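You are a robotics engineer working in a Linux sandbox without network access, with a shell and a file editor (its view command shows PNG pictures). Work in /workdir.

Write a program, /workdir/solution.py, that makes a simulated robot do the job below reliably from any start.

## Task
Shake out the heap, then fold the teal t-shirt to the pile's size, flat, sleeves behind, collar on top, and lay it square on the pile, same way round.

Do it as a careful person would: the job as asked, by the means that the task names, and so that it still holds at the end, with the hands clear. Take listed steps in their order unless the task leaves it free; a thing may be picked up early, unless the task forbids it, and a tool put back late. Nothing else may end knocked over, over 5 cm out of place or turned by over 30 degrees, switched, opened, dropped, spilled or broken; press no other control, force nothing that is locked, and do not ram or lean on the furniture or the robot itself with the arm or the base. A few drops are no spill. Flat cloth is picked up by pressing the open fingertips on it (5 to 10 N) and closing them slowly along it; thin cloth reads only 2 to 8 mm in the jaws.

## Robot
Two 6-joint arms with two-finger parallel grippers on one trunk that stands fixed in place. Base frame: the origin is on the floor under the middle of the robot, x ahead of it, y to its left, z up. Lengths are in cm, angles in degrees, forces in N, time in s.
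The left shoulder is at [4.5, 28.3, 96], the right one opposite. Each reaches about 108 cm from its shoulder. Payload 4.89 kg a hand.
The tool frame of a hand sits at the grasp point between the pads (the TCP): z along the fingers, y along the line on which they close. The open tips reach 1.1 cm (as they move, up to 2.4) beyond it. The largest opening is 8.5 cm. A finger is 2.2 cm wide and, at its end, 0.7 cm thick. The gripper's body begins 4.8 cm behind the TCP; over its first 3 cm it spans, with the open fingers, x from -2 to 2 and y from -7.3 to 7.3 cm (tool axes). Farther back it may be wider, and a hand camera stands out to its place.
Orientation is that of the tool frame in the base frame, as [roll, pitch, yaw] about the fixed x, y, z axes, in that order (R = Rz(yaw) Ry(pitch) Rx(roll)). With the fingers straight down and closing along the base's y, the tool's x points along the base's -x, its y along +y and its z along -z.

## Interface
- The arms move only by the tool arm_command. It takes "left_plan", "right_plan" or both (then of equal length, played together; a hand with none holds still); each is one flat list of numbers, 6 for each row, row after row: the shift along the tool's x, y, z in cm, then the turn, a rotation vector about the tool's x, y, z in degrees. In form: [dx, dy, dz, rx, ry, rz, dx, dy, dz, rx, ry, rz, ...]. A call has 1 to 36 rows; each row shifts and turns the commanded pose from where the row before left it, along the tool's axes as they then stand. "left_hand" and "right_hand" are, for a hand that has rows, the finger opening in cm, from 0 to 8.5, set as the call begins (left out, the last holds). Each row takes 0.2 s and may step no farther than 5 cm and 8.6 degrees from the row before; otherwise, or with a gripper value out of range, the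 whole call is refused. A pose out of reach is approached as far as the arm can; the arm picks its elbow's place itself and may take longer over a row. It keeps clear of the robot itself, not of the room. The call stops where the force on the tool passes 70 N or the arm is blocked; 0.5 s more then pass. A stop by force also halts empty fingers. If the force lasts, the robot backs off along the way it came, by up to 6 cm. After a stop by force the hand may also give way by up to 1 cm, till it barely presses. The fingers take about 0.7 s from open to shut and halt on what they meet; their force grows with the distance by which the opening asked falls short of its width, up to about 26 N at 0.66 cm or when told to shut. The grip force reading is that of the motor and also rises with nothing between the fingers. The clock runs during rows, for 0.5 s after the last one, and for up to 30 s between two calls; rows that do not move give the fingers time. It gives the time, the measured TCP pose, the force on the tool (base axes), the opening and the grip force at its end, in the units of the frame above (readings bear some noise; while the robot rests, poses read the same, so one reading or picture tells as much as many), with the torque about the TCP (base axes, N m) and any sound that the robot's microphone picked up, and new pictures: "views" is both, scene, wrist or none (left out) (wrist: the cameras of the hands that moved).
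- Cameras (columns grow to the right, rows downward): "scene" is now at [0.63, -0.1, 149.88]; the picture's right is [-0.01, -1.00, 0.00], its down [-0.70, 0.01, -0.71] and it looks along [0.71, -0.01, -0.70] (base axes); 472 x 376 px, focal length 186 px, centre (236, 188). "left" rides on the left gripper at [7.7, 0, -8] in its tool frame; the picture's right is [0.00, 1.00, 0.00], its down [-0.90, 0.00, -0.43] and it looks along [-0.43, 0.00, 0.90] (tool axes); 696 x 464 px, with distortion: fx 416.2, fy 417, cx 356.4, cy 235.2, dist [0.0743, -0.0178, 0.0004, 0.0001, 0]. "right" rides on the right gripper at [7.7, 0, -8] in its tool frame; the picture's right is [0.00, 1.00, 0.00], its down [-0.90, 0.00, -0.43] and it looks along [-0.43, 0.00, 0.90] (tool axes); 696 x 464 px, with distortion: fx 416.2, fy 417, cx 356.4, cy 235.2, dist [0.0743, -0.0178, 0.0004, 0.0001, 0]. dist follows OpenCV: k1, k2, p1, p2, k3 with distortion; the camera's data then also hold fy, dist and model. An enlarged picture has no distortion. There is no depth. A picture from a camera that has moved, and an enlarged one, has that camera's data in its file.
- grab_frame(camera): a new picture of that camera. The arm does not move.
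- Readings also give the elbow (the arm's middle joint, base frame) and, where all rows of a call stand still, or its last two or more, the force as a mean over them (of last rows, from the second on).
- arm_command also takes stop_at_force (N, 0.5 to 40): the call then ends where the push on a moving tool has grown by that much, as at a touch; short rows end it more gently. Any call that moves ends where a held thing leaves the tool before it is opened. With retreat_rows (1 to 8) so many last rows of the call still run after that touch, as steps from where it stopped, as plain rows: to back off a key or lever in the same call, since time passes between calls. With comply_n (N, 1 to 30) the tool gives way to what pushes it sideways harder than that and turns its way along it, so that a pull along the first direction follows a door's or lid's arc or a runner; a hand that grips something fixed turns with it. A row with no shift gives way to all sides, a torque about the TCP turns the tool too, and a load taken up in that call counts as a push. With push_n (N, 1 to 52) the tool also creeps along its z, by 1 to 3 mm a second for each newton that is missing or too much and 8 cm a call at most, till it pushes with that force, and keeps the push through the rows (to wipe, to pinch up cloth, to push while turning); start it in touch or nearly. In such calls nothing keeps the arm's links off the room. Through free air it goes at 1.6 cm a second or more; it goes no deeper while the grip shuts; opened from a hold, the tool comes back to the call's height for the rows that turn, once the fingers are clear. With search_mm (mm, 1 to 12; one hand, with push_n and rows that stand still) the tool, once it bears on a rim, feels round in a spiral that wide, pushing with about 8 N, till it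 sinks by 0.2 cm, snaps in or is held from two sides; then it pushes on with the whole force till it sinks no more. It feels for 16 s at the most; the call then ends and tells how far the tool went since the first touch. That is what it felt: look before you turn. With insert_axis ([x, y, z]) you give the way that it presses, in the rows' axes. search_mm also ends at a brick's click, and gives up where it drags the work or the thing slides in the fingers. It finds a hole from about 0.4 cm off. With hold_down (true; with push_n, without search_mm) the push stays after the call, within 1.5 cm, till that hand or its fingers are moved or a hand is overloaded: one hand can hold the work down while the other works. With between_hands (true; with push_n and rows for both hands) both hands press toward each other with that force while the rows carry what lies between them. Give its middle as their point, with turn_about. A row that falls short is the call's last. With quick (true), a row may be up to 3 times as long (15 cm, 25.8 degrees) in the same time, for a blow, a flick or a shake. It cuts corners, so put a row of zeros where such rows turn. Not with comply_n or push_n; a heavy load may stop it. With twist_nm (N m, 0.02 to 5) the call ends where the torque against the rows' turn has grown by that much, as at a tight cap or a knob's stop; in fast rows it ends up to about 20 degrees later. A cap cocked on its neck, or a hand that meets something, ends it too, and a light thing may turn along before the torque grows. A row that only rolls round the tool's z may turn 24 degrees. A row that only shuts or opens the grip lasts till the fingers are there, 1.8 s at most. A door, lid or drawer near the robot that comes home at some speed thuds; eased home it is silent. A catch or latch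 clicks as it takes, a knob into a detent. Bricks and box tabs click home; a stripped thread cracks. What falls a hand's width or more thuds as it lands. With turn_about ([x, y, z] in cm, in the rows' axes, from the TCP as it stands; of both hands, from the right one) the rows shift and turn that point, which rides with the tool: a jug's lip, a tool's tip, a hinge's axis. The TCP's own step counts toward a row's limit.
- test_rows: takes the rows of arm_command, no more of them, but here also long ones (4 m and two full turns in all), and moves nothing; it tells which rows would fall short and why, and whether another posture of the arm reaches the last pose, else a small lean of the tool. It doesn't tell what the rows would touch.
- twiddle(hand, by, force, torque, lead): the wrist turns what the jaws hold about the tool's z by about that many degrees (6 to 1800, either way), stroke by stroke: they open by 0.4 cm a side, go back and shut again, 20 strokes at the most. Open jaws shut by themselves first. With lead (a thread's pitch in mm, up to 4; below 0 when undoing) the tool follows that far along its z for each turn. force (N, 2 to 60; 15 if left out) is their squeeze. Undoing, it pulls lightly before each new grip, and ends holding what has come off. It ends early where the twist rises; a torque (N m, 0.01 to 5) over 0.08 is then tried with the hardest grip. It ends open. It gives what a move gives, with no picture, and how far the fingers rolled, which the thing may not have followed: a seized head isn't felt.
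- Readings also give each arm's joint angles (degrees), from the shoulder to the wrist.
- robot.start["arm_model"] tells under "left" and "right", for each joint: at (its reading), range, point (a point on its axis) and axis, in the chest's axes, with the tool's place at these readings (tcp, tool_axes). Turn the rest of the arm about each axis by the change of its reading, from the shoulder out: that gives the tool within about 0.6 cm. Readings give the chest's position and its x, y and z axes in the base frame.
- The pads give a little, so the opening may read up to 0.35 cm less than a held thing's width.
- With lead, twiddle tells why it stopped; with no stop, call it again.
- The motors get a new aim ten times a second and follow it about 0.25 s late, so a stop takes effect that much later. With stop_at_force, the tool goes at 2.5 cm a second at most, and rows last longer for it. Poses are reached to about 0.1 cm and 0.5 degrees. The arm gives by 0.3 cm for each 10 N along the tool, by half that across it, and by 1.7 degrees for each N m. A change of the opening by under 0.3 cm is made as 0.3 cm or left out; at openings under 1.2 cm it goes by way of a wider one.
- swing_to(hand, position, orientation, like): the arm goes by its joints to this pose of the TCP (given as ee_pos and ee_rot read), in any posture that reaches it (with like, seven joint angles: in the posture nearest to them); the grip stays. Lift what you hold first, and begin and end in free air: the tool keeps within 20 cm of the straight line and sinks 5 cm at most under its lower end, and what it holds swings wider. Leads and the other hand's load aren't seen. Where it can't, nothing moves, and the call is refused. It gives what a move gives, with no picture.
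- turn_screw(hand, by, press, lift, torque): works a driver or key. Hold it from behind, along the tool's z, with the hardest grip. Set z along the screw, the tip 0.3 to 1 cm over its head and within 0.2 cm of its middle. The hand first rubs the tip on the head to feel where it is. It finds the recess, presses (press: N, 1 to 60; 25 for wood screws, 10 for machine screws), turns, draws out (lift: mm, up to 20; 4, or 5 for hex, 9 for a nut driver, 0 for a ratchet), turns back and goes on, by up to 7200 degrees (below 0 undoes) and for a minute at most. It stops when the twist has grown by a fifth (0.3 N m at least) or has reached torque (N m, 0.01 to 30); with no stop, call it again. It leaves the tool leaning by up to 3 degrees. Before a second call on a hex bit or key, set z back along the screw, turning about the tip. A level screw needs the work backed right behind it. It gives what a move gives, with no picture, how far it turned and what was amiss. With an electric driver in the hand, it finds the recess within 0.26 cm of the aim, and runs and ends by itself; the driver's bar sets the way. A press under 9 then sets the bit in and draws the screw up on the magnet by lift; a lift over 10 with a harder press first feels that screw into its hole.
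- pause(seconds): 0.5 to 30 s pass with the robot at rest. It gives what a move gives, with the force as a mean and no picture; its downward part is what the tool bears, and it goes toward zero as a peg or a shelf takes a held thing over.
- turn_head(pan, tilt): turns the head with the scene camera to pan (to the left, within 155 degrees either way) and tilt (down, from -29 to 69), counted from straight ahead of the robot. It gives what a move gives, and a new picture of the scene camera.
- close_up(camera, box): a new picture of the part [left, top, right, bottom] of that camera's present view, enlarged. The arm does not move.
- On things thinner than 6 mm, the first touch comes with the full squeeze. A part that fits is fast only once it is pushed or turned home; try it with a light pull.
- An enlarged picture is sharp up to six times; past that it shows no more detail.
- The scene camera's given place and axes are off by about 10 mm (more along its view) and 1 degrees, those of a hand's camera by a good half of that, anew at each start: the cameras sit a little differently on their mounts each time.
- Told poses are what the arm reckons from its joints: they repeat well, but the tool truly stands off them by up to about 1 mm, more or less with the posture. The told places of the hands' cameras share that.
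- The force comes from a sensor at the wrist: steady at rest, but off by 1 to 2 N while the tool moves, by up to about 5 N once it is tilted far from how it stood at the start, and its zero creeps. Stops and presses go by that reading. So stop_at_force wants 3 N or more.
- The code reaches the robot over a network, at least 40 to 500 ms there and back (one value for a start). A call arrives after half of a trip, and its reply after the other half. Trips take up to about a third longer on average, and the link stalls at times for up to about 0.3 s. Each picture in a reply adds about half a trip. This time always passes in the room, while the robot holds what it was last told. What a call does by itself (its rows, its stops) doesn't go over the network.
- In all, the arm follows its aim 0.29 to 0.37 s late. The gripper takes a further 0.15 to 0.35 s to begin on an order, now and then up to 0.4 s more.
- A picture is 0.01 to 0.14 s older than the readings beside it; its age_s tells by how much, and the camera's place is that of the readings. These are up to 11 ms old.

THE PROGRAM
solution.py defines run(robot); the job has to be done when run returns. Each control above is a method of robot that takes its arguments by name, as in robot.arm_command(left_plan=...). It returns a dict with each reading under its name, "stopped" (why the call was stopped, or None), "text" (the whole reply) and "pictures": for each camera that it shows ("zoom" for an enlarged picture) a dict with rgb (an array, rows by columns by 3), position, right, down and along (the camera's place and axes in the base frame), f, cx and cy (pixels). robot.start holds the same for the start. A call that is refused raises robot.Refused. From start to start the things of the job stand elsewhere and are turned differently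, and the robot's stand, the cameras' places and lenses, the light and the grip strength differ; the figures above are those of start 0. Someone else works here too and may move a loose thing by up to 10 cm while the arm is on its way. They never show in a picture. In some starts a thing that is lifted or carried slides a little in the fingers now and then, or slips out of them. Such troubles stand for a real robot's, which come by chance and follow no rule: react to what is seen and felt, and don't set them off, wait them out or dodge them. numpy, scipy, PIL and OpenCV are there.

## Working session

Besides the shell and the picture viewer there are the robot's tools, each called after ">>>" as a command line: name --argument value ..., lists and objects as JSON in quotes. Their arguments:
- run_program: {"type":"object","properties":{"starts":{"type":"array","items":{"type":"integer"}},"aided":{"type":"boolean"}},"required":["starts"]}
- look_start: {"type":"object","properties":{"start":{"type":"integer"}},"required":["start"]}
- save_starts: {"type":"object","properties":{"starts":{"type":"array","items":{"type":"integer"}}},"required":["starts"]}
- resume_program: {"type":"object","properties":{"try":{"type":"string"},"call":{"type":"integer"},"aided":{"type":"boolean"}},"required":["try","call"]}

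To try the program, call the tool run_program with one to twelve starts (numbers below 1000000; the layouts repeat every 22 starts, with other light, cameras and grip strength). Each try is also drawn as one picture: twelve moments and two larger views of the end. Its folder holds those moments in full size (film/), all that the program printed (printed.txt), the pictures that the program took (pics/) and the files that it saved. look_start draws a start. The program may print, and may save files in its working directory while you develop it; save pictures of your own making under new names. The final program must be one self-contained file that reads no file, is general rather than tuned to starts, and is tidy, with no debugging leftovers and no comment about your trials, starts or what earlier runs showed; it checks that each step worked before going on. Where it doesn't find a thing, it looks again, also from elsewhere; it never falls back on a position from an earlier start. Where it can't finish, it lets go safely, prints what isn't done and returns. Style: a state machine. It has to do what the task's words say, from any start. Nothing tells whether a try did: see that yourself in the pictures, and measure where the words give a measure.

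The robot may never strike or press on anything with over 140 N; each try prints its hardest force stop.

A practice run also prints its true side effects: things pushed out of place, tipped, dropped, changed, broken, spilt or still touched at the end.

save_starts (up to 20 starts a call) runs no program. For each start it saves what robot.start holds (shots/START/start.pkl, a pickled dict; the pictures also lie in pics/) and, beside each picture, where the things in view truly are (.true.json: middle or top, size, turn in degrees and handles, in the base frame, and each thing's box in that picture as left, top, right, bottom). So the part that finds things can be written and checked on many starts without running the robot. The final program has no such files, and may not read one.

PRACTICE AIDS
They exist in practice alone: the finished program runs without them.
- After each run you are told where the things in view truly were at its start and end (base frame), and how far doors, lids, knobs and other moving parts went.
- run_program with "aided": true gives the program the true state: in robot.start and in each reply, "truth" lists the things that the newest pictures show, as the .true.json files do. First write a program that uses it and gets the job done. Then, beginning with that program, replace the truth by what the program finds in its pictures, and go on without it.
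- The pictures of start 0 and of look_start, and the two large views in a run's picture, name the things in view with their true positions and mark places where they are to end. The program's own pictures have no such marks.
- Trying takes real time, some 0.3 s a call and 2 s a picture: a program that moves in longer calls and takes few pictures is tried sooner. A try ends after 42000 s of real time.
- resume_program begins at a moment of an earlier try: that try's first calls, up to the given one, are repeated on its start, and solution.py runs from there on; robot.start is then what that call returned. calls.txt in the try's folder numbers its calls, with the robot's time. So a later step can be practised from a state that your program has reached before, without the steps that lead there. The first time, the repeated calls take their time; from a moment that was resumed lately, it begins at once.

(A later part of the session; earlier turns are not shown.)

View /workdir/pics/story_032_long.png

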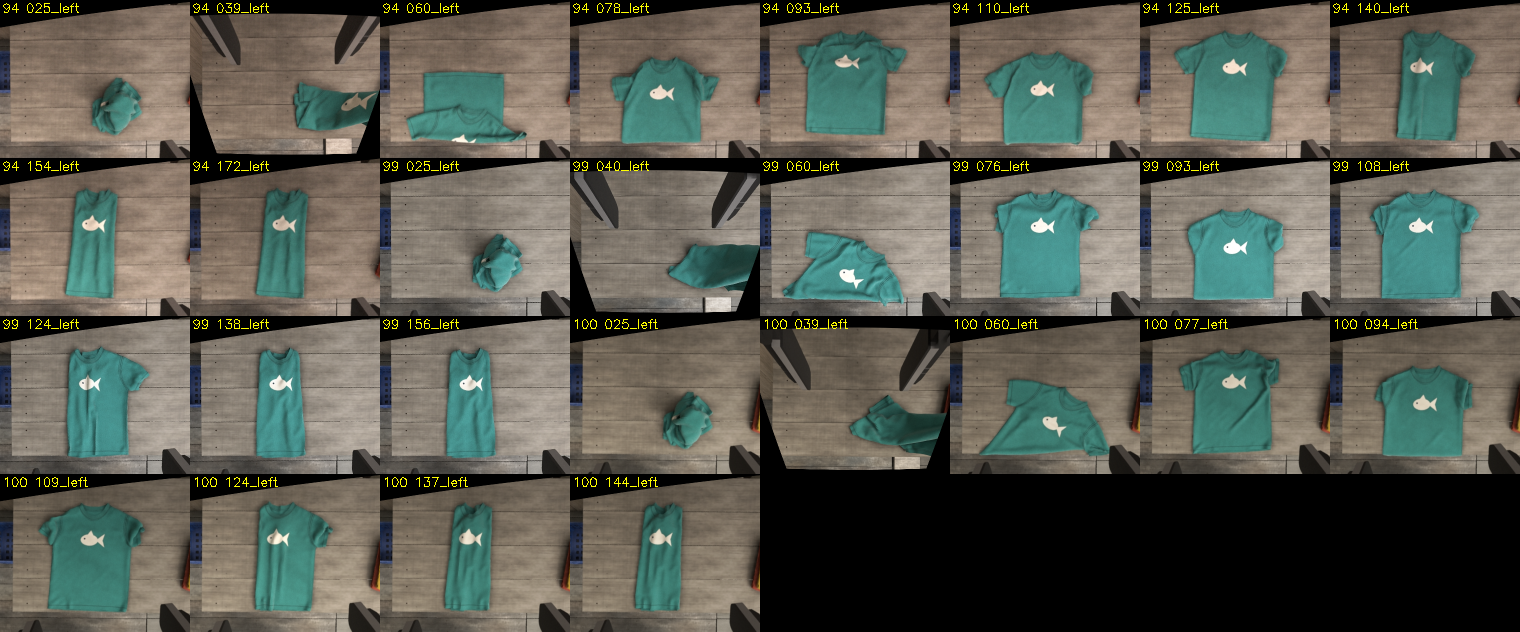

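View /workdir/runs/032_start94/film.png

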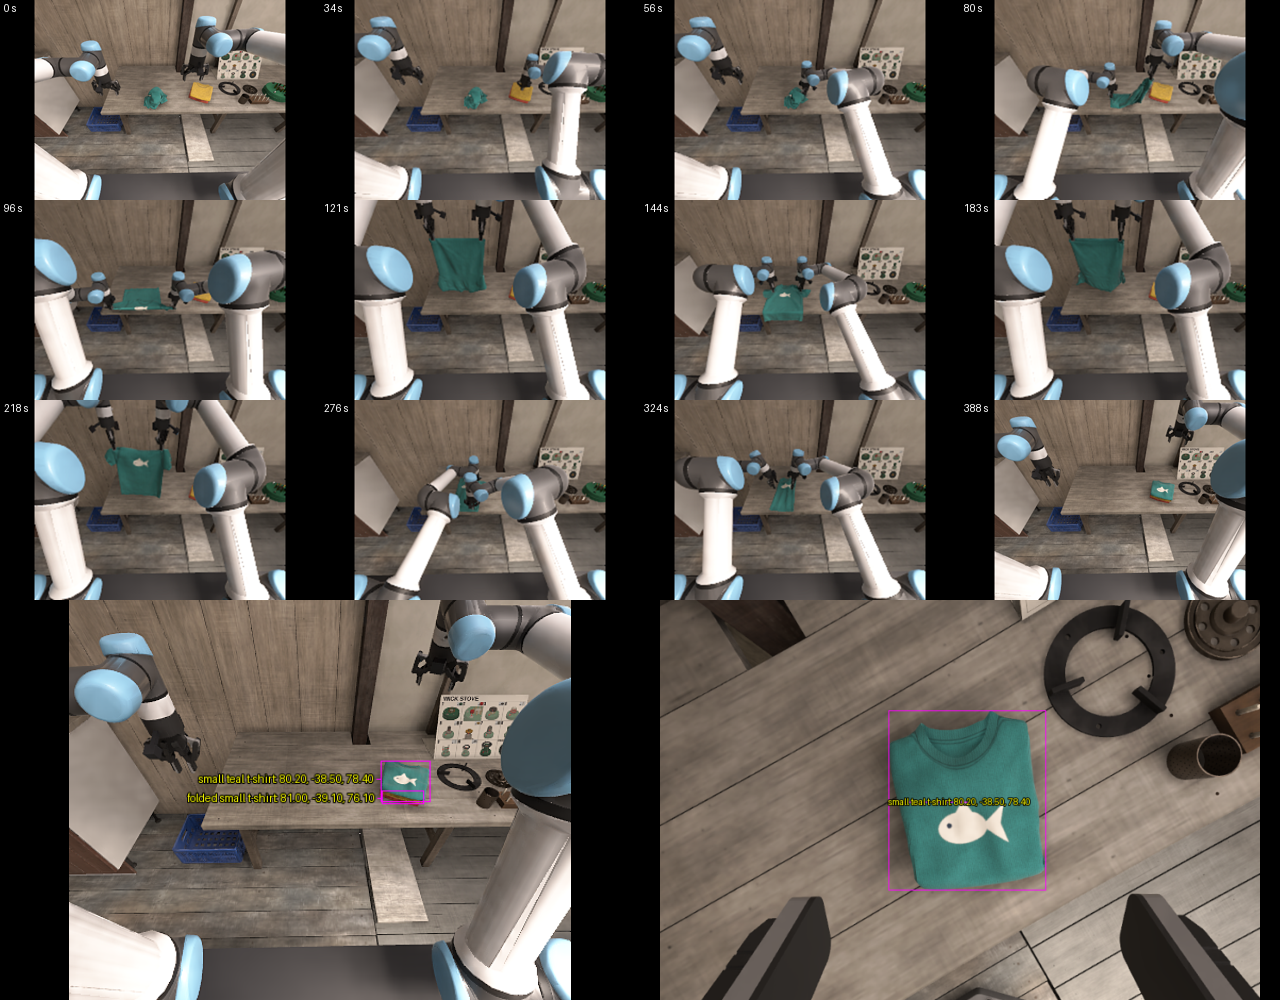

